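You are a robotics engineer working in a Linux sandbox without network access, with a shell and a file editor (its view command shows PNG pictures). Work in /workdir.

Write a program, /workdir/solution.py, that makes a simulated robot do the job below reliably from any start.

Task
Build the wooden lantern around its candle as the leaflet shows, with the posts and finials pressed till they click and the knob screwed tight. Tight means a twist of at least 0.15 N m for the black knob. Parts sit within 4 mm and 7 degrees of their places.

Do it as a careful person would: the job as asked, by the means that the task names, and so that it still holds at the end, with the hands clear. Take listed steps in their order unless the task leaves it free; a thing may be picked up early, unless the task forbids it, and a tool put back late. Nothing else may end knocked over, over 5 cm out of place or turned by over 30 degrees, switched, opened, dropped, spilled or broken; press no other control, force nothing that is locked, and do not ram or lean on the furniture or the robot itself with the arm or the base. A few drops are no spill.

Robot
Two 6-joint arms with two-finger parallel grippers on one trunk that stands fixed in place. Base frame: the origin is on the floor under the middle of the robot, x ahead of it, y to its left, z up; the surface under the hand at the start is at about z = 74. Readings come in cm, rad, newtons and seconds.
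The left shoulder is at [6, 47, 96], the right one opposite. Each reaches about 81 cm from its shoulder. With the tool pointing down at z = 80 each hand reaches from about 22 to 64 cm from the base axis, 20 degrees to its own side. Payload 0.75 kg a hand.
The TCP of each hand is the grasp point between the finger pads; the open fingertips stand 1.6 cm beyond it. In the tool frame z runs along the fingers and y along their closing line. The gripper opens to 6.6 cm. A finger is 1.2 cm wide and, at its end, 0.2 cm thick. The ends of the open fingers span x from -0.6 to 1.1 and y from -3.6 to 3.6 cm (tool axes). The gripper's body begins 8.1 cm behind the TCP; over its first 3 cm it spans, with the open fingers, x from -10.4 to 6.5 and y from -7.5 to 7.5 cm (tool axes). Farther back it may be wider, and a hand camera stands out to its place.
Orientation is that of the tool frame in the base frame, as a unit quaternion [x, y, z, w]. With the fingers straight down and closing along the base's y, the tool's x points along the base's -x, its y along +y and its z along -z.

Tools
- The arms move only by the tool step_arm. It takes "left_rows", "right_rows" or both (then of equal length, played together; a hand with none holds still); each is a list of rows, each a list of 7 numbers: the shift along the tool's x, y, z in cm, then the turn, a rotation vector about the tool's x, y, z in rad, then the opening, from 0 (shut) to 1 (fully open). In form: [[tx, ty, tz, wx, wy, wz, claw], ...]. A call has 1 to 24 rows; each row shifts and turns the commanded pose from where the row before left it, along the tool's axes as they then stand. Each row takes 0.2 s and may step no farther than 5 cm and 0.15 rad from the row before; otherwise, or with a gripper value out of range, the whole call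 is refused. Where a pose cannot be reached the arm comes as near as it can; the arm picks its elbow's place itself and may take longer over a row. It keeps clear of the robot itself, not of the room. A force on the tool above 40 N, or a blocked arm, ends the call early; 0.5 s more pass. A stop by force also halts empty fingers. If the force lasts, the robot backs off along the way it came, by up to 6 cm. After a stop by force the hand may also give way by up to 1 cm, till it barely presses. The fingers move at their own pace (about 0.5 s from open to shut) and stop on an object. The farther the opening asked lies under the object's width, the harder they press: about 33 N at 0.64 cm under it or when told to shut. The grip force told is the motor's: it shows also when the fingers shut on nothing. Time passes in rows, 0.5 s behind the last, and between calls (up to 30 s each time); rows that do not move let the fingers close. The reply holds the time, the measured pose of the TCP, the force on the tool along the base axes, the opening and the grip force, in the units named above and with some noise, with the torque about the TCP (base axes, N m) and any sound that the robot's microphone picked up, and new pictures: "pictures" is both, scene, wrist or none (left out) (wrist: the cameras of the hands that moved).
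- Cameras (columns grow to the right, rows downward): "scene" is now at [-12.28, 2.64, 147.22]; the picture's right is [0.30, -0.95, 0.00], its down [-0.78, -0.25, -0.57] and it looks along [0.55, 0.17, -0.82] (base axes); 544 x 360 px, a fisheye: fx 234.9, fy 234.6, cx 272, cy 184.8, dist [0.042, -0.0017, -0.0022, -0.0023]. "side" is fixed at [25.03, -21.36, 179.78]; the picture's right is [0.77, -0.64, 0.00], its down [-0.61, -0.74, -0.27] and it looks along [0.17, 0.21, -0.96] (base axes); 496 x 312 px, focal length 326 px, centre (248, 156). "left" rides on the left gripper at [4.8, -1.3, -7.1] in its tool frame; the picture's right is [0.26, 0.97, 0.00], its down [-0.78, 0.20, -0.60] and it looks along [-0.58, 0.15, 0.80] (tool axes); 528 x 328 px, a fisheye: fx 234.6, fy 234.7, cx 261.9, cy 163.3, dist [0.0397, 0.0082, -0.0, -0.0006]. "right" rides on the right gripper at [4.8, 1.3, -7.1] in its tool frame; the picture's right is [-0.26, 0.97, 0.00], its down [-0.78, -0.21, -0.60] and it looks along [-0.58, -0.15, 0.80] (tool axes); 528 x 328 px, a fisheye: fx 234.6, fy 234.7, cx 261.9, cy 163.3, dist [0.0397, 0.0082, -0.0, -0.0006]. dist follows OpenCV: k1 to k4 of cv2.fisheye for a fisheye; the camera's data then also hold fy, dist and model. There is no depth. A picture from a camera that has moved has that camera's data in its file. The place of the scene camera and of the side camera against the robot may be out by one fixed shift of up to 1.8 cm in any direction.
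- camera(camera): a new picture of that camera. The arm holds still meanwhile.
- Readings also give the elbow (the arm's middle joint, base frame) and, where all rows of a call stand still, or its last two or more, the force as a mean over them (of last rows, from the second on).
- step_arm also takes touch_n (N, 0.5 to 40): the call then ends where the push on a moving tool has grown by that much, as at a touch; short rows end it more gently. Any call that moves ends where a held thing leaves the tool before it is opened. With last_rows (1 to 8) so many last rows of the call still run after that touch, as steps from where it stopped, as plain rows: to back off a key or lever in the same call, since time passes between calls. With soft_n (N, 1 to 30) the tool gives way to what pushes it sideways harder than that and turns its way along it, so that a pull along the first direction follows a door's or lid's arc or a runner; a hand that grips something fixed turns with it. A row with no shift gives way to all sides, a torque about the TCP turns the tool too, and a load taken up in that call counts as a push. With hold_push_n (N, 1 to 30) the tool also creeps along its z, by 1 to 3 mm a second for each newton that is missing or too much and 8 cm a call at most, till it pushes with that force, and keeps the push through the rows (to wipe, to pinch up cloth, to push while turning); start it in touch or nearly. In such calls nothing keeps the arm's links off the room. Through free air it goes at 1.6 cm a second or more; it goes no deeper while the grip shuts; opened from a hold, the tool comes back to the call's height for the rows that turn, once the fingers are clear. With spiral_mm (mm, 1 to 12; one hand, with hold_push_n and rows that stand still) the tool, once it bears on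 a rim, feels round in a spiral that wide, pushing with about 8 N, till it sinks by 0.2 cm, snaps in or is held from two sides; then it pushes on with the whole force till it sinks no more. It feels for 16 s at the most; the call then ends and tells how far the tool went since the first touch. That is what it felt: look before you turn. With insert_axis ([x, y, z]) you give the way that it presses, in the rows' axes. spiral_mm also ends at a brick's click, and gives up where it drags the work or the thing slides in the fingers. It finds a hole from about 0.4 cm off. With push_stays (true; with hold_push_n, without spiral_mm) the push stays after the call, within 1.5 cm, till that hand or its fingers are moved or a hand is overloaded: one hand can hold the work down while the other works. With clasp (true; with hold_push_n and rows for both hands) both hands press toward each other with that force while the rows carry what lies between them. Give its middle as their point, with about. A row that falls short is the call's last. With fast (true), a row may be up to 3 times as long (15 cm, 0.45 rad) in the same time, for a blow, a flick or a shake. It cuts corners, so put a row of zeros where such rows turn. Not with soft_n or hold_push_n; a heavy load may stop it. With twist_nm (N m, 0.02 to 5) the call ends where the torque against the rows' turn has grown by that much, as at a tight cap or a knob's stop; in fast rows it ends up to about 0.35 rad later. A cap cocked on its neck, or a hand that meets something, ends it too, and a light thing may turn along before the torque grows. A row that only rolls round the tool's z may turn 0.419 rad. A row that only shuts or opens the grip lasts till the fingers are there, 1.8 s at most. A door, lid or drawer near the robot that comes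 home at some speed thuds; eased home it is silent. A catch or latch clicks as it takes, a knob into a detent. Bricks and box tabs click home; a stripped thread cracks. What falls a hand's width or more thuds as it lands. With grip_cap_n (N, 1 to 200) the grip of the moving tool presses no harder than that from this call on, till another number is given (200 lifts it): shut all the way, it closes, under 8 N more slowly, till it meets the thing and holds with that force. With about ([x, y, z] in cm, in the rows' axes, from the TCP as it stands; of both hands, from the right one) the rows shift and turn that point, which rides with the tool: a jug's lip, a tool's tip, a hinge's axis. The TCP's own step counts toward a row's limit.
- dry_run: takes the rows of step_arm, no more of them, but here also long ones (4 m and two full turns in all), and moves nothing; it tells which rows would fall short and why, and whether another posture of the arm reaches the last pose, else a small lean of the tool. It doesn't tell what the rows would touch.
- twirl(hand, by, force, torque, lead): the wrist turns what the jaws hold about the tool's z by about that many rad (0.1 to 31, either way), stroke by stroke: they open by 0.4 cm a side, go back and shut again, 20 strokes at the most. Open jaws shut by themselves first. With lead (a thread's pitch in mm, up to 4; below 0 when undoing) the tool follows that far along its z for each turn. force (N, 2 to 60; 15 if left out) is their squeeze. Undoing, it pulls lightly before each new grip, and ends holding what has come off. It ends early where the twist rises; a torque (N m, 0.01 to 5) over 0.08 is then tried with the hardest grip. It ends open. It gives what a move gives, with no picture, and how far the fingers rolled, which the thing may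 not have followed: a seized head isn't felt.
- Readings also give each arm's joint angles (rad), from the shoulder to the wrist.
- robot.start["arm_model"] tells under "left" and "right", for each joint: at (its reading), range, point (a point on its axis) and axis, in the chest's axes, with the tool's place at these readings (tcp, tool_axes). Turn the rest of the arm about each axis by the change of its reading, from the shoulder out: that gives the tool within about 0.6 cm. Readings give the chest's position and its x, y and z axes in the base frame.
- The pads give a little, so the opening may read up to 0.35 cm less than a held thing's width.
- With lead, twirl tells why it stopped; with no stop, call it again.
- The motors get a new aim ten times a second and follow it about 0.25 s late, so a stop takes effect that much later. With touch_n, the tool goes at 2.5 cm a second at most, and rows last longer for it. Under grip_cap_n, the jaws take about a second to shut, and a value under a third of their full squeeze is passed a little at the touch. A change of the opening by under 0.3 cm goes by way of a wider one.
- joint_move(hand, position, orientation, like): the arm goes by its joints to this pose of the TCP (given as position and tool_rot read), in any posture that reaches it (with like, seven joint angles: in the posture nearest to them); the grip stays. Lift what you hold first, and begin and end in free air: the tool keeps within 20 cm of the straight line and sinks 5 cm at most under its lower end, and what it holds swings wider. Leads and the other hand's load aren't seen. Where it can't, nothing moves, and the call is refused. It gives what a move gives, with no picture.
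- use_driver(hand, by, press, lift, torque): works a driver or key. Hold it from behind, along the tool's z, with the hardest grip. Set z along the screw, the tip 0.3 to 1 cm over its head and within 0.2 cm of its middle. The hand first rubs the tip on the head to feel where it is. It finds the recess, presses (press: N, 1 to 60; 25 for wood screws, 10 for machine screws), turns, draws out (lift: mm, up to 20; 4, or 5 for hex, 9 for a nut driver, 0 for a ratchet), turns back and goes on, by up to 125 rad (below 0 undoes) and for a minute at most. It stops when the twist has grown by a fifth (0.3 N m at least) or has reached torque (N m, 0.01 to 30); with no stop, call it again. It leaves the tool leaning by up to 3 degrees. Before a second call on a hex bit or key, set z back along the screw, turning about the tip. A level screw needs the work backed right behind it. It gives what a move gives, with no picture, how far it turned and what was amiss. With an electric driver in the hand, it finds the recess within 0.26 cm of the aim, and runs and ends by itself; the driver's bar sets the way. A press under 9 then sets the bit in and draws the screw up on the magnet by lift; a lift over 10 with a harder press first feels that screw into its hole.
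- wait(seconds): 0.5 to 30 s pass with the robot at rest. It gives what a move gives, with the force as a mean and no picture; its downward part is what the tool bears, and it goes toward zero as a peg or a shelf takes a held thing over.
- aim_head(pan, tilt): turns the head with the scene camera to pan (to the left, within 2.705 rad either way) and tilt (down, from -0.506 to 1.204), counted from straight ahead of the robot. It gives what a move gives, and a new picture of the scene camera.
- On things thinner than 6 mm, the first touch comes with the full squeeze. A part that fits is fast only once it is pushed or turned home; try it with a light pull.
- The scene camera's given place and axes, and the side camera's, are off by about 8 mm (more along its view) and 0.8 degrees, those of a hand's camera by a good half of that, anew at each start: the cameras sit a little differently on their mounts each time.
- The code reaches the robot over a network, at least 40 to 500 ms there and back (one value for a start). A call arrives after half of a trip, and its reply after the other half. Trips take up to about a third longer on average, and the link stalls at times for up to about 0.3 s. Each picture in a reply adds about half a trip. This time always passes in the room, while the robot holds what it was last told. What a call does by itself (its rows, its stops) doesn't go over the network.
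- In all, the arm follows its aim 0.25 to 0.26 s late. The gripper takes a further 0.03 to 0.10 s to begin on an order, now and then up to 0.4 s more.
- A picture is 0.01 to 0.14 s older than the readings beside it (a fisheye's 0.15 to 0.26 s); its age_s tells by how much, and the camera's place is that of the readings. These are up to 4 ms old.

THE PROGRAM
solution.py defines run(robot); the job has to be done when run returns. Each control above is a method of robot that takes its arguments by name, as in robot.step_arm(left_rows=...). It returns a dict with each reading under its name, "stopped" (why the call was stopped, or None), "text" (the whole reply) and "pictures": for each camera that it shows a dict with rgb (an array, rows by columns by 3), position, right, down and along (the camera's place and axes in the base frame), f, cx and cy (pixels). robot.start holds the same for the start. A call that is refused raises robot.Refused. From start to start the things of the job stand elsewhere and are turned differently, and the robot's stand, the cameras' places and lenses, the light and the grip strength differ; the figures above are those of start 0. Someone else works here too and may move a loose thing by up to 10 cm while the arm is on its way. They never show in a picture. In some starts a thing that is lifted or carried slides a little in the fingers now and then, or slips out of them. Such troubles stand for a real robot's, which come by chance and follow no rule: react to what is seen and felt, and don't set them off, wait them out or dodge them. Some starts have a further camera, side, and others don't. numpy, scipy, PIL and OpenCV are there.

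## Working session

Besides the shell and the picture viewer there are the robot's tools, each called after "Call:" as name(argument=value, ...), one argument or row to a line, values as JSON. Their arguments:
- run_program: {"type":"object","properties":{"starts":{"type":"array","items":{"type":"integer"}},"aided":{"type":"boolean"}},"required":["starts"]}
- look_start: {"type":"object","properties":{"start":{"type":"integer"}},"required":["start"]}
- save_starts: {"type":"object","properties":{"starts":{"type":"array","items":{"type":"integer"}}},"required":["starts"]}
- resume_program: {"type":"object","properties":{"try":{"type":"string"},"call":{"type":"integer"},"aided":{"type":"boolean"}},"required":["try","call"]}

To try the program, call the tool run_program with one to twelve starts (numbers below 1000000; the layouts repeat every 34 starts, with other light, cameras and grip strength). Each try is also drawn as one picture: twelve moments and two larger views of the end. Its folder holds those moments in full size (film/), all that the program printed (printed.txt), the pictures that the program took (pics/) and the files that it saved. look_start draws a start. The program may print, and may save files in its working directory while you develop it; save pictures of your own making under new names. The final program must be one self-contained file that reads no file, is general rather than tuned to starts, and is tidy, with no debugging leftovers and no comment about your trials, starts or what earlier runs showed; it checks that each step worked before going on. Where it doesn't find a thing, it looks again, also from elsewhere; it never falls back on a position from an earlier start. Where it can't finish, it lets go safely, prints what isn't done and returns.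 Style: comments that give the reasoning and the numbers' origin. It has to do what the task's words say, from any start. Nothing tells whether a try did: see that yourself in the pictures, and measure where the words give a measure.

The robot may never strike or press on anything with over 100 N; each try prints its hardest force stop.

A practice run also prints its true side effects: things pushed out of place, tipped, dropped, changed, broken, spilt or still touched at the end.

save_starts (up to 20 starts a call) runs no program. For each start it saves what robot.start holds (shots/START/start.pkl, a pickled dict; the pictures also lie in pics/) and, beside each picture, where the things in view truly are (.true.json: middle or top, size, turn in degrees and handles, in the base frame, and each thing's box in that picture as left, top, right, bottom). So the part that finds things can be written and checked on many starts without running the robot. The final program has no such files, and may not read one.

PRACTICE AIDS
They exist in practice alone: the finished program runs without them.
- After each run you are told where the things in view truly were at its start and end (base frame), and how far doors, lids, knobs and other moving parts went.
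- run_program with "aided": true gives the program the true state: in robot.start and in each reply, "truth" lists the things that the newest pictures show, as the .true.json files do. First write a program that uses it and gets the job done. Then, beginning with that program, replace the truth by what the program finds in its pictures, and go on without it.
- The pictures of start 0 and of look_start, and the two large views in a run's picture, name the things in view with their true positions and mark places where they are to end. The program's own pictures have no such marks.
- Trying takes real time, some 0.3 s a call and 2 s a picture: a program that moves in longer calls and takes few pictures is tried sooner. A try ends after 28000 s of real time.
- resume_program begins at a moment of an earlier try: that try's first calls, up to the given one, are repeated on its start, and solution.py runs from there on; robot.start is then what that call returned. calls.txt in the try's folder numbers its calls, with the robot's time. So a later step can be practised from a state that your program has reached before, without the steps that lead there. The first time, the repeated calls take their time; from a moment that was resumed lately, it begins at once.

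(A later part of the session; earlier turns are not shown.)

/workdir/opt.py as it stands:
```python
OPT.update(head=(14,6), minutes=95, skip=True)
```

```bash
cd /workdir; cat src/g_bench.py src/d_finding.py
```

```text
# ---------------------------------------------------------------- looking about

class Bench:
    """Both hands, and what their cameras have shown of the table."""
    # The right hand's first views, mirrored for the left: the TCP from the middle between the
    # trays, tilt and roll. The first shows both trays and the base; then the roll changes by
    # degrees, so that each view's error is small by what the ones before have taught.
    SURVEY = [(0, -16, 27, 0.6, -2.9), (8, -40, 27, 0.6, -2.9), (-8, -52, 27, 0.5, -2.9), (-14, -10, 28, 0.5, -2.9),
              (-6, -24, 24, 0.15, -1.7), (-14, -10, 24, 0.2, -0.7), (-18, -26, 24, 0, 0.9), (-20, -46, 26, -0.2, 0)]
    CLEAR_VIEWS = unit(np.array([[-0.22, 0, 1], [-0.42, 0, 1]]))   # in the tool frame: over and between the fingertips
    SLIDES = np.diag([0.8, 0.8, 0, 0, 0, 0.1])[[0, 1, 5]]   # about as far as a hand's camera follows edges

    def __init__(self, robot):
        self.world, self.hands, self.head, self.heard = World(), {}, None, []
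        self.finder, self.surveyed = Finder(self.world), 0
        self.stand = self.world.add('stand', pose(), np.zeros(6))
        for side in HANDS:
            self.hands[side] = Hand(robot, self.world, side, self.hands, self.heard)

    @property
    def base(self):
        return self.world.of('base')[0]

    def clicked(self):
        """A post or finial snaps as it goes home, and pops if it is drawn out again."""
        return [sound for sound in self.heard if sound in ('snap', 'pop')][-1:] == ['snap']

    def other(self, hand):
        return self.hands['left' if hand.side == 'right' else 'right']

    def visible(self):
        """The things whose shapes are known well enough to steer by."""
        return [thing for thing in self.world.things if thing.kind not in ('leaflet', 'wall', 'stand')]

    def placed(self, without=()):
        """Shapes and poses of all that is not in a hand."""
        return [(thing.shape, thing.pose()) for thing in self.world.things
                if thing not in without and not any(thing is hand.held for hand in self.hands.values())]

    def travel(self, hand, q):
        room, balls = Room(self.placed() + self.other(hand).solids()), hand.balls()
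        if room.gap(hand.pose(q), balls) < min(room.gap(hand.pose(), balls), 0) - 0.4:
            raise Trouble(f'the {hand.side} hand has no room there')
        if abs(q - hand.q).max() > hand.TICK:
            hand.follow(Router(hand, room, balls).way(hand.q, q))
        self.open_wide(hand)

    def open_wide(self, hand):
        """Clears the view of an empty hand's camera, if the fingers have room."""
        if not hand.held and hand.claw < 1:
            room = Room(self.placed())
            if room.gap(hand.pose(), bulk(hand.OPEN)) >= min(room.gap(hand.pose(), hand.balls()), 0.3):
                hand.open(hand.OPEN)

    def aimed(self, hand, place, tilt, roll):
        """The readings for a pose that is given for the right hand, or its mirror image for the left."""
        sign = 1 if hand.side == 'right' else -1
        place = np.array(place) * [1, sign, 1]
        way = place - SHOULDER[hand.side]
        return hand.posture(pose(place, tool_axes(np.arctan2(way[1], way[0]), tilt, sign * roll)))

    def park(self, hand):
        self.travel(hand, self.aimed(hand, (30, -50, 108), 0, 0))

    def look(self, hand, tries=2):
        """Takes a picture with a hand's camera and learns from it."""
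        picture = Picture(hand.call('camera', camera=hand.side)['pictures'][hand.side], hand.camera)
        if hand.gap > 3 and not hand.held:
            hand.fingers.shape = finger_shape(hand.gap)
            self.world.study(picture, [hand.fingers], 1)
        for either in self.hands.values():
            either.hide(picture)
        world = self.world
        things = self.visible()
        before = world.x.copy(), world.P.copy()
        picture.sights = world.study(picture, things, tries)
        for thing, slips, least in self.slips():
            share, worth = picture.shows(thing)
            if share < least and worth > 12:
                better, unknowns = world.trace(picture, thing, slips)
                if better > max(share + 0.08, 0.5):
                    world.x, world.P = before
                    world.x[thing.unknowns] = unknowns
                    world.P[thing.unknowns, thing.unknowns] += 0.1 * slips.T @ slips
                    before = world.x.copy(), world.P.copy()
                    picture.sights = world.study(picture, things, tries)
        return picture

    def slips(self):
        """What can move unfelt: a part in the fingers, and the base on the table.

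        Each comes with its three likeliest steps, and the share of its edges below which these are tried.
        """
        for part in filter(None, (hand.held for hand in self.hands.values())):
            across, along, lever = np.array([0.0, 1, 0]), part.local()[:3, 2], part.local()[:3, 3] - TIP / 2
            aside = cross(across, along)
            swing, rock = (np.append(cross(axis, lever), axis) for axis in (0.1 * across, 0.03 * aside))
            # Pictures hardly show how far a post has slid along itself; that is left to the touch.
            yield part, np.array([swing, np.pad(0.4 * aside, (0, 3)), rock if part.kind == 'post' else np.pad(0.5 * along, (0, 3))]), 0.6
        for base in self.world.of('base'):
            if base.parent is None:
                yield from ((base, size * self.SLIDES, least) for size, least in ((1, 0.6), (2.5, 0.3)))

    def look_with_head(self):
        data = self.hands['left'].call('aim_head', pan=0, tilt=0.9)['pictures']['scene']
        self.head = self.head or Camera(self.world, camera_pose(data), [0.8] * 3 + [0.012] * 3)   # the task's error
        picture = Picture(data, self.head)
        for hand in self.hands.values():
            hand.hide(picture)
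        return picture

    def find_trays(self):
        """Finds the large things from the head, and with them what stands in the trays' racks."""
        world, picture = self.world, self.look_with_head()
        trays, bases = (self.finder.guesses(kind, [picture], count, []) for kind, count in (('tray', 2), ('base', 1)))
        if len(trays) < 2 or not bases:
            raise Trouble('the trays and the base are not to be seen')
        rough, exact = spread(1.5, 0.02, 0.002, 0.08), spread(0.2, 0.01, 0.001, 0.005)
        left, right = (world.add('tray', T, rough) for _, T in sorted(trays, key=lambda guess: -guess[1][1, 3]))
        world.add('base', bases[0][1], rough)
        rack = world.add('rack', pose(), exact, left)
        world.add('sticks', pose(), exact, right)
        for x in RACK_PLACES:
            world.add('post', pose((x, POST_ROW, TRAY_FLOOR)), spread(0.1, 0.01, 0.006, 0.02), rack)
            world.add('panel', upright((x, PANEL_ROW, TRAY_FLOOR), np.pi / 2), spread(0.15, 0.01, 0.015, 0.015), rack)
        world.study(picture, world.of('tray', 'base'))
        self.finder.find_leaflet(picture)
        world.add('wall', shifted(pose(right.pose()[:3, 3]), (0, -42, 0)), np.zeros(6))   # the nearest that the wall stands
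        return picture

    def find_again(self, thing):
        """Follows the base or a tray, with all that it carries, to where it has been pushed."""
        for hand in self.hands.values():
            self.park(hand)
        picture = self.look_with_head()
        share, unknowns = self.world.trace(picture, thing, 6 * self.SLIDES)
        if share < 0.4:
            raise Trouble(f'the {thing.kind} is not to be found')
        thing.put(nudged(thing.nominal, np.array(unknowns)), spread(0.5, 0.02, 0.002, 0.05))
        self.world.study(picture, self.visible())

    def sweep(self):
        """Pictures of the whole table from both hands."""
        middle = np.mean([tray.pose()[:3, 3] for tray in self.world.of('tray')], 0)
        pictures = []
        for hand in self.hands.values():
            self.park(self.other(hand))
            for *offset, tilt, roll in self.SURVEY:
                q = self.aimed(hand, middle * [0.5, 0.5 if hand.side == 'right' else -0.5, 1] + [26, 0, 0] + offset, tilt, roll)
                if np.isfinite(strain(q)):
                    self.travel(hand, q)
                    pictures.append(self.look(hand, tries=8))
        return pictures

    def survey(self):
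        world, finder = self.world, self.finder
        world.things = [self.stand]
        for hand in self.hands.values():
            hand.reckon()
        for hand in self.hands.values():
            self.park(hand)
        from_head = self.find_trays()
        pictures = self.sweep()
        world.study(from_head, world.of('tray', 'base', 'rack', 'post', 'panel'))
        for picture in pictures:
            world.anchor(picture, self.visible())
        pictures.append(from_head)
        finder.find_front_edge(pictures)
        missing = list(LOOSE)
        for thing in finder.find(LOOSE, pictures):
            missing.remove(thing.kind)
        # What is still missing after a few more views is hidden, and is sought again when it is needed.
        self.search(missing, None, pictures, 5)
        self.surveyed = finder.coverage(pictures)[1]

    def search(self, kinds, near, pictures, views, wanted=LOOSE):
        """Looks for things till the wanted ones among them are found.

        It looks from several sides round a place where they were last, then where the table was seen least.
        """
        kinds, targets = list(kinds), []
        for view in range(views):
            if not set(kinds) & set(wanted):
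                break
            target = near if near is not None and view < 3 else self.least_seen(pictures, targets, near)
            targets.append(target)
            hands = sorted(self.hands.values(), key=lambda hand: norm(target - SHOULDER[hand.side]))
            hand = hands[target is near and view == 2]
            with contextlib.suppress(Trouble):
                eyes = [picture.T[:3, 3] for picture in pictures if picture.q is not None]
                self.travel(hand, self.viewpoint(hand, box_corners(target, np.array([7, 7, 0])), 1.25,
                                                 self.other(hand).solids(), self.placed(), unlike=eyes))
                pictures.append(self.look(hand, tries=8))
                for thing in self.finder.find(kinds, pictures):
                    kinds.remove(thing.kind)

    def least_seen(self, pictures, tried, near):
        grid, weight = self.finder.coverage(pictures)
        need = np.exp(-(weight + self.surveyed * (near is None)) / 0.25) * self.finder.on_table(grid, 1)
        need *= (np.minimum(*(norm(grid - shoulder) for shoulder in SHOULDER.values())) < 80) & (abs(grid[..., 1] + 4) < 58)
        for thing in self.world.of('base', 'roof', 'leaflet'):   # nothing shows under or behind these
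            beyond = abs(carry(inverse(upright(thing.pose()[:3, 3], yaw_of(thing.pose()))), grid)[..., :2])
            need *= (beyond > [15 if thing.kind == 'leaflet' else 7, thing.shape.half[1]]).any(-1)
        need = cv2.blur(need, (9, 9)) / (1 + (0 if near is None else norm(grid - near) / 25))
        for target in tried:
            need *= 0.3 + 0.7 * ramp(norm(grid - target), 6, 16)
        return grid[np.unravel_index(need.argmax(), need.shape)]

    def viewpoint(self, hand, points, slope, keep_off=(), in_the_way=(), along=None, unlike=()):
        """A posture in which the camera looks down on the points at about this slope.

        The hand stays clear of the shapes to keep off. It looks rather along a level line, if one
        is given, and not from where the eyes were that it is to be unlike.
        """
        target, mount = points.mean(0), hand.camera.local()[:3, 3]
        way, poses = target - SHOULDER[hand.side], [hand.pose()]
        for swing, tilt, roll in itertools.product(np.arange(-0.9, 1, 0.3), np.arange(0, 1.5, 0.2), (0, -0.8, 0.8, -1.6, 1.6, -2.7, 2.7)):
            R = tool_axes(np.arctan2(way[1], way[0]) + swing, tilt, roll)
            poses += [pose(target - R @ (distance * aim + mount), R) for distance in (19, 22, 26, 30, 35) for aim in self.CLEAR_VIEWS]
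        poses = np.array(poses)
        postures, eyes = hand.posture(poses), poses[:, :3, 3] + poses[:, :3, :3] @ mount
        postures[0] = hand.q
        rays, travel = unit(eyes - target), norm((postures - hand.q) * [1, 1, 1, 0.5, 0.5, 0.3])
        shown = hand.sees(poses, points)
        costs = (0.5 * strain(postures) + norm(eyes - target) / 8 + 4 * (np.arcsin(rays[:, 2]) - slope) ** 2
                 + 0.2 * travel + 0.3 * (travel > 0) + 6 * (1 - shown.mean(1)))
        if along is not None:
            costs += 1.5 * (1 - (unit(rays[:, :2]) @ unit(along[:2])) ** 2)
        for eye in unlike:
            costs += 6 * ramp(rays @ unit(eye - target), 0.8, 1)
        router = Router(hand, Room(self.placed() + list(keep_off)), bulk(hand.OPEN))
        screens = [(shape, inverse(T)) for shape, T in [*in_the_way, (self.stand.shape, pose())]]
        best, tested = (np.inf, None), 0
        for k in np.argsort(costs):
            if costs[k] >= best[0] or tested > 60:
                break
            gap = router.gap(postures[k])
            if gap > 2.0:
                hidden = np.any([shape.hides(carry(back, points), carry(back, eyes[k])) for shape, back in screens], 0)
                best, tested = min(best, (costs[k] + 0.5 * max(4 - gap, 0) + 5 * (hidden & shown[k]).mean(), k)), tested + 1
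        if best[1] is None:
            raise Trouble(f'the {hand.side} hand finds no place to look from')
        return postures[best[1]]


# ---------------------------------------------------------------- finding things

LOOSE = ['dish', 'candle', 'roof', *BLOCK_WIDTHS, 'bead', 'knob'] + ['finial'] * 4   # the parts that have no rack


def box_corners(middle, half):
    return middle + half * np.array(list(itertools.product((-1, 1), repeat=3)))


class Finder:
    """Finds things in pictures whose poses are known: by colour in a view from above, then by edges."""
    # For each kind: its colour, the height at which it is widest, that width, and whether it is round.
    LOOKS = {'tray': (GREEN, 1.0, TRAY_SIZE, False), 'base': (BROWN, 1.6, (14.5, 14.5), False),
             'roof': (WHITE, 2.8, (13.2, 13.2), False), 'candle': (CREAM, 5.0, (4.4, 4.4), True),
             'dish': (BROWN, 1.3, (5.8, 5.8), True), 'bead': (WHITE, 1.9, (2.1, 2.1), True),
             'knob': (BLACK, 1.8, (3.0, 3.0), True), 'finial': (BLACK, 1.2, (1.8, 1.8), True),
             **{name: (BROWN, 1.1, (wide, wide), False) for name, wide in BLOCK_WIDTHS.items()}}
    AREA = np.array([[14.0, -78.0], [92.0, 70.0]])   # all of the table that either arm can reach
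    GLIMPSE = 0.02   # the weight of the faintest view that counts in full; one from 30 cm above has 1

    def __init__(self, world):
        self.world = world
        self.probe = Thing(world, None, pose(), np.zeros(6))   # stands in for a guess while it is tested
        self.front = None   # the table's front edge, as x = front[0] + front[1] * y

    def floor_at(self, place):
        """The height of what a thing would stand on here."""
        for tray in self.world.of('tray'):
            if (abs(carry(inverse(tray.pose()), place)[:2]) < np.array(TRAY_SIZE) / 2).all():
                return TABLE + TRAY_FLOOR
        return TABLE

    def on_table(self, places, margin=0.0):
        return places[..., 0] > self.front[0] + self.front[1] * places[..., 1] + margin

    def from_above(self, pictures, colour, height, cell, known=()):
        """The colour on a level plane and how well each cell was seen, leaving out what known things hide."""
        x, y = (np.arange(low, high, cell) for low, high in self.AREA.T)
        grid = np.stack(np.meshgrid(x, y, [TABLE + height], indexing='ij'), -1)[:, :, 0]
        total, weight = np.zeros(grid.shape[:2], np.float32), np.zeros(grid.shape[:2], np.float32)
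        coarse = grid[::4, ::4]   # the projection is smooth, so every fourth cell is enough
        index = np.mgrid[:len(x), :len(y)].astype(np.float32) / 4
        for picture in pictures:
            free = picture.free.copy()
            for thing in known:
                for block in thing.shape.blocks:
                    picture.blot(free, carry(thing.pose(), box_corners(*block)), 1)
            way = picture.T[:3, 3] - coarse
            sharpness = np.maximum(way[..., 2], 0) ** 4 / norm(way) ** 6 * 30 ** 2   # near and steep counts most
            maps = np.dstack([picture.pixels(coarse), sharpness]).astype(np.float32)
            u, v, sharpness = cv2.split(cv2.remap(maps, index[1], index[0], cv2.INTER_LINEAR, borderMode=cv2.BORDER_REPLICATE))
            seen = sharpness * cv2.remap(free, u, v, cv2.INTER_NEAREST)
            total += seen * cv2.remap(picture.paint[colour], u, v, cv2.INTER_LINEAR) / 255
            weight += seen
        return grid, total / (weight + 1e-6), weight

    def find_front_edge(self, pictures):
        """The table begins where the brown floor and the robot's black stand end."""
        grid, brown, weight = self.from_above(pictures, BROWN, 0, 0.5)
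        seen = ramp(weight, 0, self.GLIMPSE)
        off = (brown + self.from_above(pictures, BLACK, 0, 0.5)[1] > 0.5) * seen
        on = seen - off
        split = (np.cumsum(off - 1.5 * on, 0)[:70]).argmax(0)
        columns = np.flatnonzero((abs(grid[0, :, 1]) < 45) & (split > 0) & (seen[split + 3, np.arange(len(split))] > 0.9))
        x, y = grid[split[columns], columns, 0] + 0.25, grid[0, columns, 1]
        lines = [(np.median(x - slope * y), slope) for slope in np.arange(-0.3, 0.3, 0.01)]
        self.front = min(lines, key=lambda line: np.minimum(abs(x - line[0] - line[1] * y), 1.5).sum())

    def find_leaflet(self, picture):
        """The leaflet is the one leaning sheet that is full of print and has plain wall around it."""
        light = picture.tones[..., 0].astype(np.float32)
        printed = cv2.morphologyEx(light, cv2.MORPH_BLACKHAT, np.ones((7, 7))) > 0.15 * cv2.dilate(light, np.ones((7, 7)))
        printed = cv2.blur(cv2.morphologyEx(printed.astype(np.float32), cv2.MORPH_CLOSE, np.ones((9, 9))), (3, 3))
        wide, high = SHAPES['leaflet'].half[1], SHAPES['leaflet'].height
        sheet = [(0, y, z) for y in np.linspace(2 - wide, wide - 2, 10) for z in np.linspace(2, high - 2, 8)]
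        around = [(0, y, z) for y in (-wide - 0.5, wide + 0.5) for z in np.linspace(8, high, 10)]
        around += [(0, y, high + 1) for y in np.linspace(-wide, wide, 12)]
        places = np.mgrid[52:84:0.7, -25:25:0.7, TABLE:TABLE + 1].reshape(3, -1).T
        options = []
        for yaw in np.arange(-0.3, 0.31, 0.05):
            R = about_z(yaw) @ about_y(LEAFLET_LEAN)
            inside, outside = (picture.sample(printed, picture.pixels(places[:, None] + np.array(points) @ R.T)).mean(1)
                               for points in (sheet, around))
            options.append(((inside - outside).max(), pose(places[(inside - outside).argmax()], R)))
        return self.world.add('leaflet', max(options, key=lambda option: option[0])[1], spread(1.0, 0.01, 0.01, 0.04))

    def guesses(self, kind, pictures, count, known):
        """The poses at which the kind's colour fills its outline and stops there, best first."""
        colour, height, size, is_round = self.LOOKS[kind]
        cell = max(0.25, size[0] / 24)
        grid, paint, weight = self.from_above(pictures, colour, height, cell, known)
        seen, band = ramp(weight, 0, self.GLIMPSE), max(0.7, size[0] / 10)
        half = int((norm(size) / 2 + band) / cell) + 1
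        cells = np.mgrid[-half:half + 1, -half:half + 1].transpose(1, 2, 0) * cell
        yaws = [0] if is_round else np.radians(np.arange(-30, 31, 5) if kind == 'tray' else np.arange(-45, 45, 10))
        scores = []
        for yaw in yaws:
            beyond = norm(cells) - size[0] / 2 if is_round else (abs(cells @ about_z(yaw)[:2, :2]) - np.array(size) / 2).max(-1)
            means = []
            for kernel, doubt in (((beyond < 0) & (beyond > -2 * band), 0.25), ((beyond > 0) & (beyond < band), 0.05)):
                kernel = (kernel / kernel.sum()).astype(np.float32)
                means.append(cv2.filter2D(paint * seen, -1, kernel) / (cv2.filter2D(seen, -1, kernel) * (1 - doubt) + doubt))
            scores.append(means[0] - means[1])
        best = np.max(scores, 0)
        if self.front is not None:
            best *= self.on_table(grid)
        found = []
        for _ in range(count):
            i, j = np.unravel_index(best.argmax(), best.shape)
            if best[i, j] < 0.2:
                break
            place = grid[i, j] * [1, 1, 0]
            floor = TABLE if kind in ('tray', 'base') else TABLE + 1.4 if kind == 'roof' else self.floor_at(place)
            found.append((float(best[i, j]), upright(place + floor * UP, yaws[np.argmax([score[i, j] for score in scores])])))
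            best[norm(grid[..., :2] - place[:2]) < 0.7 * size[1]] = 0
        return found

    def settle(self, thing, pictures, doubt):
        """Fits one thing to its four best pictures; returns the share of its edges found, and how many were sought."""
        start, prior, middle = thing.pose(), np.diag(np.asarray(doubt, float) ** -2), thing.middle()
        others = [(other.shape, other.pose()) for other in self.world.things if other is not thing]
        sights = []
        for picture in sorted(pictures, key=lambda picture: norm(picture.T[:3, 3] - middle)):
            if len(sights) < 4 and picture.has(picture.free, picture.pixels(middle)):
                sights += [sight for sight in [Sight(picture, thing, start, others)] if sight.count >= 10]
        for reach in (16, 12, 8, 5, 3.5, 2.5)[2 * (thing.shape.height < 5):] if sights else ():
            for sight in sights:
                sight.project(thing.pose())
                sight.search(reach)
            to_middle = np.block([[np.eye(3), skew(thing.pose()[:3, 3] - thing.middle())], [np.zeros((3, 3)), np.eye(3)]])
            H, g = (sum(terms) for terms in zip(*(sight.evidence() for sight in sights)))
            step = np.linalg.solve(to_middle.T @ H @ to_middle + prior, to_middle.T @ g + prior @ step_to(start, thing.pose()))
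            thing.put(nudged(thing.pose(), step), doubt)
        return agreement(sights), sum(sight.worth.sum() for sight in sights)

    def obstacles(self):
        return [thing for thing in self.world.things if thing.kind not in ('tray', 'wall', 'stand')]

    def coverage(self, pictures):
        """Places all over the table, and how well the pictures show what may lie there."""
        grid, _, weight = self.from_above(pictures, BLACK, 1.0, 1.5, self.obstacles())
        return grid, weight

    def find(self, kinds, pictures):
        """Adds to the world those of the kinds that show in the pictures, the clearest first."""
        kinds, found = list(kinds), []
        for group in (('roof', 'candle'), tuple(self.LOOKS)):   # tall things hide small ones
            options, known = [], self.obstacles()
            for kind in sorted(set(kinds) & set(group)):
                self.probe.kind, self.probe.shape = kind, SHAPES[kind]
                for score, T in self.guesses(kind, pictures, kinds.count(kind) + 3, known):
                    self.probe.put(T, self.doubt(kind, 0.6))
                    share, worth = self.settle(self.probe, pictures, self.doubt(kind, 0.6))
                    options.append((share * worth / (worth + 4) + 0.5 * score, kind, self.probe.pose()))
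            for merit, kind, T in sorted(options, key=lambda option: -option[0]):
                taken = any(self.clash(kind, T, thing) for thing in self.world.of('base', *LOOSE) if thing.parent is None)
                if merit > 0.7 and kind in kinds and not taken:
                    found.append(self.world.add(kind, T, self.doubt(kind, 0.25)))
                    kinds.remove(kind)
        return found

    @staticmethod
    def clash(kind, T, thing):
        """Whether a find lies where a known thing does. A block that is partly under the roof cannot be told by its size."""
        shape = SHAPES[kind]
        if thing.kind == 'roof':
            corners = carry(inverse(thing.pose()) @ T, box_corners(shape.middle, shape.half))
            return kind in BLOCK_WIDTHS and abs(corners[:, :2]).max(1).min() < thing.shape.half[0] - 0.5
        return norm(T[:2, 3] - thing.pose()[:2, 3]) < 0.8 * max(thing.shape.half[0], shape.half[0])

    @staticmethod
    def doubt(kind, shift):
        """Loose parts stand flat, but the roof may lie askew on a rim or on other parts."""
        return spread(shift, shift, shift / 5, shift / 4) if kind == 'roof' else spread(shift, 0.02, 0.003, shift / 3)
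```

```bash
cd /workdir; export OMP_NUM_THREADS=1 OPENBLAS_NUM_THREADS=1; cp -r src /tmp/src_ctx12; cat build.py; python build.py harness.py && python -c "import lib; print('ok')"; cat fake.py; cat harness.py
```

```text
import glob,sys
def source(upto='z'):
    return ''.join(open(f).read() for f in sorted(glob.glob(__import__('os').environ.get('SRC','/workdir/src')+'/*.py')) if f.split('/')[-1][0]<=upto)
if __name__=='__main__':
    s=source()
    open('/workdir/lib.py','w').write(s)
    for f in sys.argv[1:]: s+='\n\n'+open(f).read()
    open('/workdir/solution.py','w').write(s)
ok
# kinematic dry run of the job logic on recorded layouts (no vision, no physics)
import build,sys,time,pickle,os,glob,traceback,types
src=build.source()+'\n'+open('harness.py').read().replace("exec(open('/workdir/opt.py').read())","")
exec(compile(src,'lib_fake','exec')); open('lib_fake','w').write(src)
class Fake:
    class Refused(Exception): pass
    def __init__(s):
        s.start=pickle.load(open('/workdir/shots/0/start.pkl','rb')); s.t=0
        s.q={h:np.array(s.start[h+'_joint angles'])[READINGS]*SIGNS[h] for h in HANDS}; s.g={h:6.6 for h in HANDS}; s.rows=0
    def reply(s):
        r=dict(stopped=None,text='heard: snap',time=s.t,pictures={})
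        for h in HANDS:
            r[h+'_joint angles']=np.insert(s.q[h]*SIGNS[h],2,0); r[h+'_finger_gap']=s.g[h]; r[h+'_ft_force']=[0,0,0]; r[h+'_torque']=[0,0,.3*(s.g[h]<3)]
            T=linkage(h,s.q[h])[0]; r[h+'_position']=T[:3,3]; r[h+'_tool_rot']=Rotation.from_matrix(T[:3,:3]).as_quat()
        return r
    def camera(s,**k): return s.reply()
    def joint_move(s,**k): return s.reply()
    def wait(s,**k): return s.reply()
    def twirl(s,**k): s.g[k['hand']]=4; h=k['hand']; s.q[h]=joints_for(h,shifted(linkage(h,s.q[h])[0],-.3*UP)); return {**s.reply(),'text':'twist'}
    def step_arm(s,**k):
        for h in HANDS:
            for row in k.get(h+'_rows',[]):
                assert norm(row[:3])<=5 and norm(row[3:6])<=.15,row
                T=linkage(h,s.q[h])[0]@pose(row[:3],turn(row[3:6])); s.q[h]=joints_for(h,T); s.g[h]=row[6]*6.6 or GRIPS[OPT['focus'].kind][2]; s.t+=.2
        s.t+=.7; return s.reply()
Hand.SAG=Hand.SAG*0; Hand.PLAY=Hand.PLAY*0; Hand.STIFFNESS=Hand.STIFFNESS*1e5
class AnySight(dict):
    def __missing__(s,k): return types.SimpleNamespace(share=1.,worth=np.ones(30),count=30)
def nolook(b,h,*a,**k): NPIC[0]+=1; return types.SimpleNamespace(sights=AnySight(),T=h.camera.pose(),shows=lambda t:(1.,50.))
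Bench.look=nolook
def layout(n):
    return pickle.load(open(f'/workdir/layouts/{n}.pkl','rb'))
def fake(n,verbose=False,patch=None):
    os.chdir('/tmp'); LOGF[:]=[open(f'/tmp/fake{n}.txt','w')]; PX[:]=[Proxy(Fake())]; B[:]=[]; B.append(Builder(PX[0])); b=B[0]; things,front=layout(n); made=[]; NPIC[0]=0
    for kind,T,par in things: made.append(b.world.add(kind,T,np.zeros(6),None if par is None else made[par]))
    b.bench.finder.front=front; b.todo.pop(0); t0=time.process_time()
    for h in b.bench.hands.values(): b.bench.park(h)
    if os.environ.get('OPT'): exec(open('/workdir/opt.py').read(),globals()); OPT['patch'](b,n+34); b.todo.remove('survey')
    try: b.build(); res='ok' if not b.todo else 'NOT DONE '+b.todo[0]
    except Exception as e: res='FAILED %s %r'%(b.todo[:1],e); log(traceback.format_exc()); verbose and traceback.print_exc()
    txt=open(f'/tmp/fake{n}.txt').read().split('\n'); P=[l.split() for l in txt if ' plan ' in l]
    print(n,res,'site',None if b.site is None else b.site[:2,3],'t %.0f cpu %.0f pics %d'%(PX[0].t,time.process_time()-t0,NPIC[0]),'moves',len(P),'hard:',' '.join('%s:%s:%s'%(p[3][:3],p[p.index('cost')-1][0],p[p.index('cost')+1]) for p in P if float(p[p.index('cost')+1])>2.5),flush=True)
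def checkpoint(*a): pass
Pk=lambda f:types.SimpleNamespace(dump=lambda b:None)
if __name__=='__main__':
    for n in sys.argv[1:]: fake(int(n),len(sys.argv)==2)
# ================= development harness (not part of the final program)
import pickle, time, traceback, os, sys
np.set_printoptions(precision=2, suppress=True, linewidth=200, legacy='1.25')
OPT = {}
exec(open('/workdir/opt.py').read())
class Proxy:
    def __init__(s, robot, n=0):
        s.r, s.start, s.n, s.f, s.t = robot, robot.start, n, open('log.pkl', 'wb'), 0
        s.Refused = robot.Refused; s.keep('start', {}, robot.start)
    def keep(s, name, k, r):
        if name != 'camera' and time.time() - OPT.get('t0', time.time()) > 60 * (OPT.get('minutes', 999) + 6): raise SystemExit('time')
        r = dict(r); r['pictures'] = {c: {a: b for a, b in p.items() if a != 'rgb'} for c, p in r.get('pictures', {}).items()}
        ex = {h: (H.command.copy(), H.way.copy(), H.learnt.copy(), H.held and H.held.kind) for h, H in B[0].bench.hands.items()} if B else None
        pickle.dump((name, k, r, ex), s.f); s.f.flush()
    def __getattr__(s, name):
        def call(**k):
            r = getattr(s.r, name)(**k); s.n += 1; s.keep(name, k, r); s.t = r.get('time', s.t)
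            ex = [l for l in r['text'].split('\n') if l and not l.startswith(('time', 'left_', 'right_', 'chest', 'head pan')) and 'joints allow' not in l and 'stops so far' not in l]
            if ex and name != 'camera': log('   !', name, ex)
            return r
        return call
B, PX, LOGF, NPIC = [], [], [], [0]
def log(*a):
    print(f'[{PX[0].n} {PX[0].t:.0f}s]', *a, file=LOGF[0], flush=True)
class Pk(pickle.Pickler):
    def persistent_id(s, o):
        if isinstance(o, Proxy): return ('robot', 0)
        if isinstance(o, type) and globals().get(o.__name__) is o and o.__module__ == Builder.__module__: return ('class', o.__name__)
        if isinstance(o, Shape):
            for k, v in SHAPES.items():
                if v is o: return ('shape', k)
class Un(pickle.Unpickler):
    def persistent_load(s, p): return PX[0] if p[0] == 'robot' else globals()[p[1]] if p[0] == 'class' else SHAPES[p[1]]
def hook(cls, name, before=None, after=None):
    if not hasattr(cls, name): return
    old = getattr(cls, name)
    def new(*a, **k):
        if before: before(*a, **k)
        r = old(*a, **k)
        if after: after(r, *a, **k)
        return r
    setattr(cls, name, new)
def checkpoint(b, name, *a):
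    log('=====', name, 'cpu %.0f' % time.process_time(), 'min %.0f' % ((time.time() - OPT.get('t0', 0)) / 60))
    if name != 'end' and time.time() - OPT.get('t0', time.time()) > 60 * OPT.get('minutes', 999): raise SystemExit('time')
    if OPT.get('head') and len(b.todo) in OPT['head'] and b.todo[0] != 'survey': b.bench.look_with_head(); log('head')
    with open(f'cp{PX[0].n}.pkl', 'wb') as f: Pk(f).dump(b)
def ints(v): return ','.join('%d' % round(x) for x in v)
def miss(part):
    m = step_to(part.pose(), OPT['seat'].over(part, 0))
    return 'miss %s/%s' % (ints(m[:3] * 100), ints(m[3:] * 1000)) if norm(m[:2]) < 3 else ''
def looked(p, bench, hand, *a, **k):
    S = p.sights; NPIC[0] += 1; dots = []
    for s in S.values():
        if s.count and hasattr(s, 'spots'):
            g = s.hit & (abs(((s.found - s.spots) * s.across).sum(1)) < 1.1) if hasattr(s, 'found') and len(s.found) == len(s.spots) else np.zeros(s.count, bool)
            dots.append(np.c_[s.spots, g].astype(np.float32))
    pickle.dump((PX[0].n, hand.side, np.vstack(dots) if dots else np.zeros((0, 3)), np.packbits(p.free)), DOTS); DOTS.flush()
    held = [h.held for h in bench.hands.values() if h.held]; f = OPT.get('focus')
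    t = lambda x: '%s %.2f/%d' % (x.kind[:4], S[x].share, S[x].worth.sum())
    s = ''
    if held and OPT.get('seat'):
        s = miss(held[0])
        s += ' in %s' % ints((bench.world.x[held[0].unknowns] * [100, 100, 100, 1000, 1000, 1000])[[0, 2, 4]])
    elif f in S and OPT.get('plan') and hand is OPT['plan'].hand and f.parent is OPT['par']:
        s = 'off %s' % (inverse(OPT['plan'].grasp()) @ hand.pose())[:3, 3]
    log('look', hand.side[0], '%.2f' % agreement(S.values()), t(f) if f in S else '', s, *['LOW ' + t(x) for x in S if x is not f and x.kind not in ('tray','sticks','rack') and S[x].worth.sum() > 15 and S[x].share < .25 and hasattr(S[x], 'found')])
def transferring(b, plan):
    seat = plan.seat
    OPT.update(focus=plan.part, seat=seat, plan=plan, par=plan.part.parent); T = plan.goal @ plan.hold
    log('plan', plan.part.kind, plan.hand.side, 'cost %.1f' % OPT['cost'], 'tilt %.1f' % plan.grip.tilt, 'open %.1f' % plan.openings[0], 'lean %.2f' % plan.lean[1, 2], plan.part.pose()[:3, 3], '->', plan.goal[:3, 3], 'q', plan.hand.posture(plan.grasp())[1:], plan.hand.posture(T)[1:])
hook(Builder, "step", lambda b, *a: checkpoint(b, *a)); hook(Bench, 'look', None, looked); hook(Fitter, 'watch', transferring)
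hook(Fitter, 'confirm', None, lambda r, f, h, p: log('left', p.kind, miss(p)))
_T = Trouble.__init__
def _ti(s, *a): _T(s, *a); s.at = PX[0].n
_A = Builder.attempt
def _att(b, action, *a):
    def act(*a):
        try: action(*a)
        except Trouble as t:
            log(' X ', action.__name__, repr(t), '<', ' '.join(f.name for f in traceback.extract_tb(t.__traceback__)[1:] if f.name not in ('new', 'act'))); raise
    return _A(b, act, *a)
Builder.attempt = _att
hook(Hand, 'sink', None, lambda r, h, d, *a, **k: log('sink %.2f up %.2f' % (d, r), miss(h.held) if h.held else ''))
hook(Hand, 'hover', None, lambda r, h, T, n: log('hover' + '!' * (not r), n, miss(h.held), 'aim', ints((T @ h.held.local() - OPT['seat'].pose())[:2, 3] * 100)) if h.held else 0)
hook(World, 'trace', None, lambda r, w, p, t, s: log('trace', t.kind, '%.2f' % r[0], ints((np.array(r[1]) - w.x[t.unknowns]) * [100, 100, 100, 1000, 1000, 1000])))
hook(Hand, 'wiggle', None, lambda r, h, *a: log('wiggle up %.2f' % r, miss(h.held)))
hook(Fitter, 'feel', lambda f, h, s: OPT.update(nom=h.held.nominal), lambda r, f, h, s: log('felt', (h.held.nominal - OPT['nom'])[:3, 3]))
hook(Bench, 'find_again', None, lambda r, b, t: log('again', t.kind, t.pose()[:3, 3], yaw_of(t.pose())))
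hook(Hand, 'press', None, lambda r, h, f, *a, **k: log('press', f, 'z %.2f' % h.pose()[2, 3], 'gap', h.gap))
hook(Hand, 'open', None, lambda r, h, g, squeeze=200: g == 0 and log('shut', h.gap, squeeze))
hook(Hand, 'roll', None, lambda r, h, a, free=True: log('roll %.2f twist %.2f lag %.0f' % (a, h.twist, 1000 * (h.command[5] - h.q[5])), 'base yaw %.3f' % yaw_of(B[0].bench.base.pose())))
hook(Fitter, 'centre', None, lambda r, f, p, hold, n: log('centred', n, 'height %.2f' % p.seat.height(p.part), 'off', (shifted(hold, p.part.pose()[:3, 3]) - p.hand.pose())[:3, 3]))
hook(Finder, 'find', None, lambda r, f, kinds, *a, **k: log('found', len(r), 'of', len(kinds), [(t.kind[:3], *t.pose()[:2, 3].round(1)) for t in r]))
hook(Planner, 'cheapest', None, lambda r, *a: OPT.update(cost=r[0]))
def run(robot):
    global DOTS
    LOGF.append(open('log.txt', 'w')); DOTS = open('dots.pkl', 'wb'); cp = OPT.get('resume')
    PX.append(Proxy(robot, int(cp.split('cp')[-1][:-4]) if cp else 0))
    B.append(Un(open(cp, 'rb')).load() if cp else Builder(PX[0])); b = B[0]
    if 'steps' in OPT: b.todo = b.todo[:OPT['steps']]
    if 'patch' in OPT: OPT['patch'](b)
    OPT['t0'] = time.time(); OPT['skipped'] = []
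    try:
        b.build()
        while OPT.get('skip') and len(b.todo) > 1 and b.todo[0] not in ('survey', 'base'):
            OPT['skipped'].append(b.todo.pop(0)); b.build()
    except BaseException as e:
        log(traceback.format_exc()); print('FAILED', b.todo[:1], repr(e))
    checkpoint(b, "end"); print('calls', PX[0].n, 'pics', NPIC[0], 'cpu %.0f' % time.process_time(), 'left', len(b.todo), 'skipped', OPT['skipped'])
```

```bash
cd /workdir; cat src/h_plan.py
```

```text
# ---------------------------------------------------------------- grips and seats

ORDER = ['dish', 'candle'] + ['post'] * 4 + ['panel'] * 4 + ['roof', *BLOCK_WIDTHS, 'bead', 'knob'] + ['finial'] * 4
ROOF_HEIGHT = BASE_TOP - TENON + POST_TOP

# For each kind: the height at which it is gripped, how far the fingertips reach beyond that, its
# width there, and how many turns about its axis leave it the same (24 stands for round).
# The base is lifted by its centre peg and the roof by its square one.
GRIPS = {'base': (2.45, 0.35, 0.66, 1), 'dish': (0.9, 0.65, 5.8, 24), 'candle': (5.9, 0.9, 4.4, 24),
         'post': (7.9, 1.2, 2.0, 4), 'panel': (12.1, 0.7, 0.5, 2), 'roof': (3.6, 1.1, 1.15, 4),
         'bead': (0.9, 0.6, 2.4, 24), 'knob': (1.45, 1.0, 2.9, 24), 'finial': (0.8, 0.55, 1.66, 24),
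         **{name: (0.7, 0.5, wide, 4) for name, wide in BLOCK_WIDTHS.items()}}


def back_off(kind):
    """How far the fingers come and go along themselves, to be well clear of a part."""
    return max(SHAPES[kind].height - GRIPS[kind][0] + GRIPS[kind][1] + 0.7, 3.3)


def headroom(kind):
    """How high a part is carried over a rim. Only a post is long enough to slide far down in the fingers and still be held."""
    return 2.4 if kind == 'post' else 1.2


def opening(kind, cramped=False):
    """The gap with which the fingers go round a part and let go of it."""
    return min(GRIPS[kind][2] + (0.55 if cramped else 1.4), Hand.OPEN)


@functools.cache
def bulk_round(kind, cramped=False):
    """The hand round a part, with all that its fingertips sweep over as they shut."""
    gap = opening(kind, cramped)
    swept = np.vstack([bulk(less) for less in np.linspace(GRIPS[kind][2], gap, 3)[:2]])
    return np.vstack([bulk(gap), swept[swept[:, 2] > 1]])


def turns(count):
    return np.array([pose(R=about_z(2 * np.pi * k / count)) for k in range(count)])


@functools.cache
def footprint(kind):
    """Points all over the ground that a part covers, high enough to meet a tray's rim but not its floor."""
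    ground = np.unique(skin(SHAPES[kind], 1.4)[:, :2].round(1), axis=0)
    return np.c_[ground, np.full(len(ground), TRAY_FLOOR + 0.1), np.zeros(len(ground))]


class Grip:
    """One way to hold a kind of part: hold is the fingers' pose in its frame."""

    def __init__(self, kind, tilt, heading=0.0):
        height, beyond = GRIPS[kind][:2]
        R = tool_axes(heading, tilt)
        # Tilting must not bring the lower corner of a fingertip, which is 0.96 wide, any lower.
        place = (height + max(beyond * (np.cos(tilt) - 1) + 0.48 * abs(np.sin(tilt)), 0)) * UP
        # Fingers tilted this far would meet a post: they let a panel slide down the last of its way.
        # Holding it nearer to its side then gains reach, which is all that such a tilt is for.
        self.short = 3.0 if kind == 'panel' and abs(tilt) > 0.75 else 0.0
        place[0] = -2.0 * np.sign(tilt) * bool(self.short)
        middle = TIP * [kind != 'knob', 0, 1] - beyond * UP   # the knob is turned about the tool's own axis
        self.tilt, self.hold = tilt, pose(place - R @ middle, R)
        # Tilted back, the camera is right over the part and sees nothing of a tall one's lower end.
        self.cost = 1.5 * tilt ** 2 + max(-tilt, 0) * height / 8 + self.short / 2


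@functools.cache
def grips_for(kind):
    """The grips in which the hand clears the part and the table under it."""
    room = Room([(SHAPES[kind], pose(TABLE * UP))])
    headings = np.arange(24) * np.pi / 12 if kind == 'base' else [0.0]   # the base's peg is round
    # Tilted back, the camera would come down on a post's top.
    grips = [Grip(kind, tilt, heading) for tilt in np.arange(-1 if kind == 'post' else -13, 14) / 10 for heading in headings]
    return [grip for grip in grips if room.gap(shifted(grip.hold, TABLE * UP), bulk(opening(kind)), upward=4) > 0.2]


class Seat:
    """Where a part belongs: a pose on an owner (None: on the table), and the heights at which it can catch on the way in."""

    def __init__(self, kind, owner, T, gates=(0.0,), clicks=False):
        self.kind, self.owner, self.T, self.gates, self.clicks = kind, owner, T, gates, clicks
        self.screwed = kind == 'knob' and owner is not None

    def pose(self):
        return self.T if self.owner is None else self.owner.pose() @ self.T

    def over(self, part, height):
        """The pose at this height over the seat that is nearest to the part's."""
        yaw = yaw_of(inverse(self.pose()) @ part.pose())
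        count = GRIPS[self.kind][3]
        return self.pose() @ upright(height * UP, yaw - (count <= 4) * wrap(yaw, 2 * np.pi / count))

    def height(self, part):
        return carry(inverse(self.pose()), part.pose()[:3, 3])[2]

    def miss(self, part):
        """How the part's lower end is off sideways and in its turn."""
        return step_to(part.pose(), self.over(part, 0)) * [1, 1, 0, 0, 0, 1]

    def aside(self, part, aim=0):
        """How far the part's lower end is off its aim; a wide one's ends also count its turn."""
        return norm((self.miss(part) - aim) * [1, 1, 0, 0, 0, {'panel': 4.3, 'roof': 7.0}.get(self.kind, 0.8)])

    def has(self, part):
        """Whether the part is in the seat, or on its way in. A knob that only rests on its screw may have caught."""
        top = self.gates[0] + (0.15 if self.screwed else -0.2)
        return self.owner is not None and self.aside(part) < 0.3 and -0.5 < self.height(part) < top


def seats_for(kind, base, roof=None):
    """The leaflet's places for one kind of part. The roof may be yet to come."""
    roof = roof or Seat('roof', base, pose(ROOF_HEIGHT * UP))
    if kind == 'post':
        return [Seat(kind, base, pose((x, y, BASE_TOP - TENON)), [TENON], clicks=True) for x, y in CORNERS]
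    if kind == 'panel':
        return [Seat(kind, base, pose(R=about_z(yaw)) @ pose((0, 5.0, BASE_TOP)), [POST_TOP - TENON]) for yaw in QUARTERS]
    if kind == 'finial':
        return [Seat(kind, roof, pose((x, y, ROOF_TOP)), [0.7], clicks=True) for x, y in ROOF_PINS]
    owner, height, tops = {
        'dish': (base, BASE_TOP, [BASE_TOP + 0.7]), 'candle': (base, BASE_TOP + 0.75, [BASE_TOP + 1.5]),
        'roof': (base, ROOF_HEIGHT, [BASE_TOP - TENON + 15.0]),
        'bead': (roof, ROOF_TOP + 3 * BLOCK_HEIGHT, [SCREW_TOP]), 'knob': (roof, ROOF_TOP + 3 * BLOCK_HEIGHT + 1.8, [SCREW_TOP]),
        **{name: (roof, ROOF_TOP + k * BLOCK_HEIGHT, [SCREW_TOP, 4.8]) for k, name in enumerate(BLOCK_WIDTHS)}}[kind]
    return [Seat(kind, owner, pose(height * UP), [top - height for top in tops])]


# ---------------------------------------------------------------- planning

class Plan:
    """One hand takes a part, which is turned by spin and may be leant first, and puts it in a seat."""

    def __init__(self, hand, part, grip, lean, spin, seat, goal, openings):
        self.hand, self.part, self.grip, self.lean, self.seat, self.openings = hand, part, grip, lean, seat, openings
        self.hold, self.goal = spin @ grip.hold, goal @ inverse(spin)

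    def grasp(self):
        return self.part.pose() @ self.lean @ self.hold


class Stop:
    """A place on a part's way, and what each hand and grip costs there.

    At first only reach is counted. Room for the hand is slow to check, and is left till a grip is wanted.
    """

    def __init__(self, seat, hands, room, leans=(0.0,)):
        self.seat, self.room, grips = seat, room, grips_for(seat.kind)
        self.variants = [(pose(R=turn([lean, 0, 0])), spin) for lean in leans for spin in turns(GRIPS[seat.kind][3])]
        self.poses = np.array([seat.pose() @ lean @ spin for lean, spin in self.variants])
        fingers = self.poses @ np.array([grip.hold for grip in grips])[:, None]
        raised = pose((seat.gates[0] + headroom(seat.kind)) * UP) @ fingers
        if seat.gates[0] > 5:
            fingers[..., 2, 3] += [[grip.short] for grip in grips]
        back = fingers @ pose(-back_off(seat.kind) * UP)
        self.ends, self.chosen = (fingers, back), {}
        postures = np.concatenate([hand.posture(np.array([fingers, raised, back])) for hand in hands], 1)
        strains = strain(postures)
        self.options = strains[0] + strains[1:].mean(0) + np.repeat(15 * np.abs(leans), GRIPS[seat.kind][3])
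        if seat.screwed:   # strokes need a tool that is upright or nearly, and the first should be a long one
            self.options += np.tile([[40 * grip.tilt if 0 <= grip.tilt < 0.11 else np.inf] for grip in grips], (len(hands), 1))
            self.options += ramp(postures[0, ..., 5], -2.4, 2.6)
        self.costs = self.options.min(1)

    def within(self, room):
        """The same stop among other things."""
        stop = copy.copy(self)
        stop.room, stop.chosen, stop.costs = room, {}, self.options.min(1)
        return stop

    def settle(self, grip):
        """Adds the want of room to this grip's cost, and chooses the part's turn. Tells whether that was new."""
        if grip in self.chosen:
            return False
        kind, best = self.seat.kind, (np.inf, None)
        fingers, back = (poses[grip % len(poses)] for poses in self.ends)
        for k in np.argsort(self.options[grip]):
            if self.options[grip, k] >= best[0]:
                break
            way = np.linspace(fingers[k], back[k], int(back_off(kind) / 3) + 1)
            for cramped in (False, True):
                gap = min(self.room.gap(T, bulk_round(kind, cramped), upward=4) for T in way)
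                cost = self.options[grip, k] + 3 * ramp(-gap, -1.5, -0.1) ** 2 + 2 * cramped + 20 * max(0.1 - gap, 0)
                if gap > -0.1 and cost < best[0]:
                    best = cost, (k, cramped)
                if not -0.6 < gap < 0.1:
                    break
        self.costs[grip], self.chosen[grip] = best
        return True


class Planner:
    """Chooses hands, grips and places for the things of a bench. Costs are in the units of strain."""
    PAUSE = 3.0   # what setting a part down on the way costs

    def __init__(self, bench):
        self.bench, self.hands = bench, list(bench.hands.values())

    def plan(self, part, seat, later=None, taken=None, via=None):
        """The first move of the easiest way to the seat; the part may be set down twice, to change hands or grips.

        Looking ahead, later is what will stand about when its turn comes, and till then the part
        must keep off what is taken. The plan is None if the part can stay where it is.
        """
        kind, room = part.kind, Room(self.bench.placed([part]))
        later = room if later is None else Room(later)
        # A panel can lean in its rack's slot, which brings the farthest one within reach.
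        leans = [0, -0.1, 0.1, -0.17, 0.17] if kind == 'panel' and part.parent else [0]
        now, prices = [Stop(Seat(kind, None, part.pose(), [1.3]), self.hands, room, leans)], [0.0]
        end = Stop(seat, self.hands, later)
        for wider in (False, True):
            for price, T in () if not wider or part.parent else self.spots(part, room) if via is None else via:
                now.append(Stop(Seat(kind, None, T), self.hands, room))
                prices.append(self.PAUSE + price)
            last = now if later is room else [stop.within(later) for stop in now]
            free = [taken is None or self.clear_of(kind, stop.seat.pose(), taken) for stop in now]
            # Looking ahead, a part that has no way on from anywhere is at least put out of the way.
            cost, legs = self.cheapest(now, last, end, np.array(prices), np.where(free, 0, np.inf), np.inf if later is room else 30)
            if cost < self.PAUSE + 1:
                break
        if not np.isfinite(cost):
            raise Trouble(f'no hand can bring the {kind} to its place')
        if not legs or legs[0][2] is end and later is not room:
            return None
        start, grip, stop = legs[0]
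        hand, number = divmod(grip, len(grips_for(kind)))
        (first, tight), (second, tighter) = start.chosen[grip], stop.chosen[grip]
        return Plan(self.hands[hand], part, grips_for(kind)[number], *start.variants[first], stop.seat, stop.poses[second],
                    (opening(kind, tight), opening(kind, tighter)))

    def cheapest(self, now, last, end, prices, stays, limit):
        """The cost and the legs of the cheapest way from the first stop to the end. A leg is a stop, a grip and a stop."""
        grips = np.tile([grip.cost for grip in grips_for(end.seat.kind)], len(self.hands))
        while True:
            here, there = (np.array([stop.costs for stop in stops]) for stops in (now, last))
            onward = there + grips + end.costs
            lying, ways, best = np.where(np.arange(len(now)), np.inf, 0), [[]] * len(now), (np.inf, [])
            for _ in range(3):
                totals = lying + stays + np.minimum(onward.min(1), limit)
                k = totals.argmin()
                if totals[k] < best[0]:
                    best = totals[k], ways[k] + [(last[k], onward[k].argmin(), end)] * bool(onward[k].min() < limit)
                held = lying[:, None] + here + grips
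                sources, put = held.argmin(0), held.min(0) + here + prices[:, None]
                ways = [ways[sources[grip]] + [(now[sources[grip]], grip, stop)] for stop, grip in zip(now, put.argmin(1))]
                lying = put.min(1)
            if not any([stop.settle(grip) for start, grip, goal in best[1] for stop in (start, goal)]):
                return best

    def spots(self, part, room):
        """Free poses for a part on the table or in a tray, each with a price for being cramped or far."""
        finder, ground, options = self.bench.finder, footprint(part.kind), []
        right, left = sorted(tray.pose()[1, 3] for tray in self.bench.world.of('tray'))
        for place in np.mgrid[22:64:1.5, right - 30:left + 20:1.5, TABLE:TABLE + 1].reshape(3, -1).T:
            place[2] = finder.floor_at(place)
            for yaw in (0, np.pi / 6, np.pi / 3)[:1 if GRIPS[part.kind][3] > 4 else 3]:
                T = upright(place, yaw)
                gap = room.gap(T, ground, upward=100) if finder.on_table(carry(T, ground[:, :3]), 2).all() else 0
                if gap > 1.0:
                    options.append((norm(place - part.pose()[:3, 3]) / 25 + max(4.5 - gap, 0) ** 2 / 4, yaw, T))
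        kept = {}
        for price, yaw, T in sorted(options, key=lambda option: -option[0]):   # the best of each 4.5 cm square
            kept[(yaw, *T[:2, 3] // 4.5)] = price, T
        return list(kept.values())

    @staticmethod
    def slide(start, site):
        """The base's poses as it slides to the site; it turns only once it is clear of where it stood."""
        step = step_to(site, start)
        return [nudged(start, step * np.repeat([share, ramp(share, 0.3, 1)], 3)) for share in np.linspace(0, 1, 14)]

    def effort(self, sites):
        """What it costs to build at each of the sites, by reach alone."""
        total = np.zeros(len(sites))
        # A part that its own side's hand cannot put in has to change hands. A panel cannot, as it does not stand.
        for kind, own, change in (('post', 0, 15), ('panel', 0, 100), ('roof', 1, 12), ('large block', 1, 5), ('knob', 0, 4), ('finial', 1, 3)):
            grips = [grip for grip in grips_for(kind) if (0 <= grip.tilt < 0.11 if kind == 'knob' else round(10 * grip.tilt) % 2 == 0 <= grip.tilt)]
            spins = turns(min(GRIPS[kind][3], 8))
            holds = np.array([spin @ grip.hold for grip in grips for spin in spins])
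            costs = np.repeat([grip.cost + 40 * grip.tilt * (kind == 'knob') for grip in grips], len(spins))
            for seat in seats_for(kind, Seat('base', None, pose())):
                poses = sites[:, None] @ (shifted(seat.pose(), max(seat.gates[0] + 1.7, 3.5) * UP) @ holds)
                by_hand = [(1.5 * strain(hand.posture(poses)) + costs).min(1) for hand in self.hands]
                total += np.minimum(by_hand[own], by_hand[1 - own] + change).clip(max=200) * (3 if 'block' in kind else 1)
        return total

    def site(self, base):
        """Where to build: the base starts too far out for an upright tool, which the knob needs."""
        finder, loose, start = self.bench.finder, self.bench.world.of(*LOOSE), base.pose()
        room, ground = Room(self.bench.placed([base] + loose)), footprint('base')
        least = min(0.8, room.gap(start, ground, upward=100) - 0.1)
        places = [place for place in np.mgrid[26:50:1.0, -20:20:1.0, TABLE:TABLE + 1].reshape(3, -1).T
                  if finder.on_table(place, 7.5) and not finder.on_table(place, 20)
                  and room.gap(pose(place), np.array([[0, 0, TRAY_FLOOR + 0.1, 0]]), upward=100) > 4.9]
        sites = [upright(place, yaw_of(start) + yaw) for place in places for yaw in np.arange(-5, 5) * np.pi / 20]
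        # No press on a post may tip the base over the table's edge.
        sites = np.array([T for T in sites if finder.on_table(carry(T, [(x, y, 0) for x, y in CORNERS]), 2.5).all()
                          and room.gap(T, ground[abs(ground[:, :2]).max(1) > 7], upward=100) > 0.8] + [start])
        costs, best = self.effort(sites) + self.PAUSE * (np.arange(len(sites)) < len(sites) - 1), (np.inf, None)
        for k in np.argsort(costs):
            if costs[k] >= best[0]:
                break
            way = self.slide(start, sites[k])
            swept = Room([(base.shape, T) for T in way[::2] + way[-1:]])
            cost = costs[k] + max(3 - room.gap(sites[k], ground, upward=100), 0) ** 2
            cost += sum(self.PAUSE + 5 * (part.kind == 'roof') for part in loose if not self.clear_of(part.kind, part.pose(), swept))
            if cost < best[0] and all(room.gap(T, ground, upward=100) > least for T in way):
                best = cost, sites[k]
        if best[1] is None:
            raise Trouble('there is no room to build')
        return best[1]

    @staticmethod
    def clear_of(kind, T, room):
        return room.gap(upright([*T[:2, 3], TABLE], yaw_of(T)), footprint(kind), upward=100) > 1.0
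```

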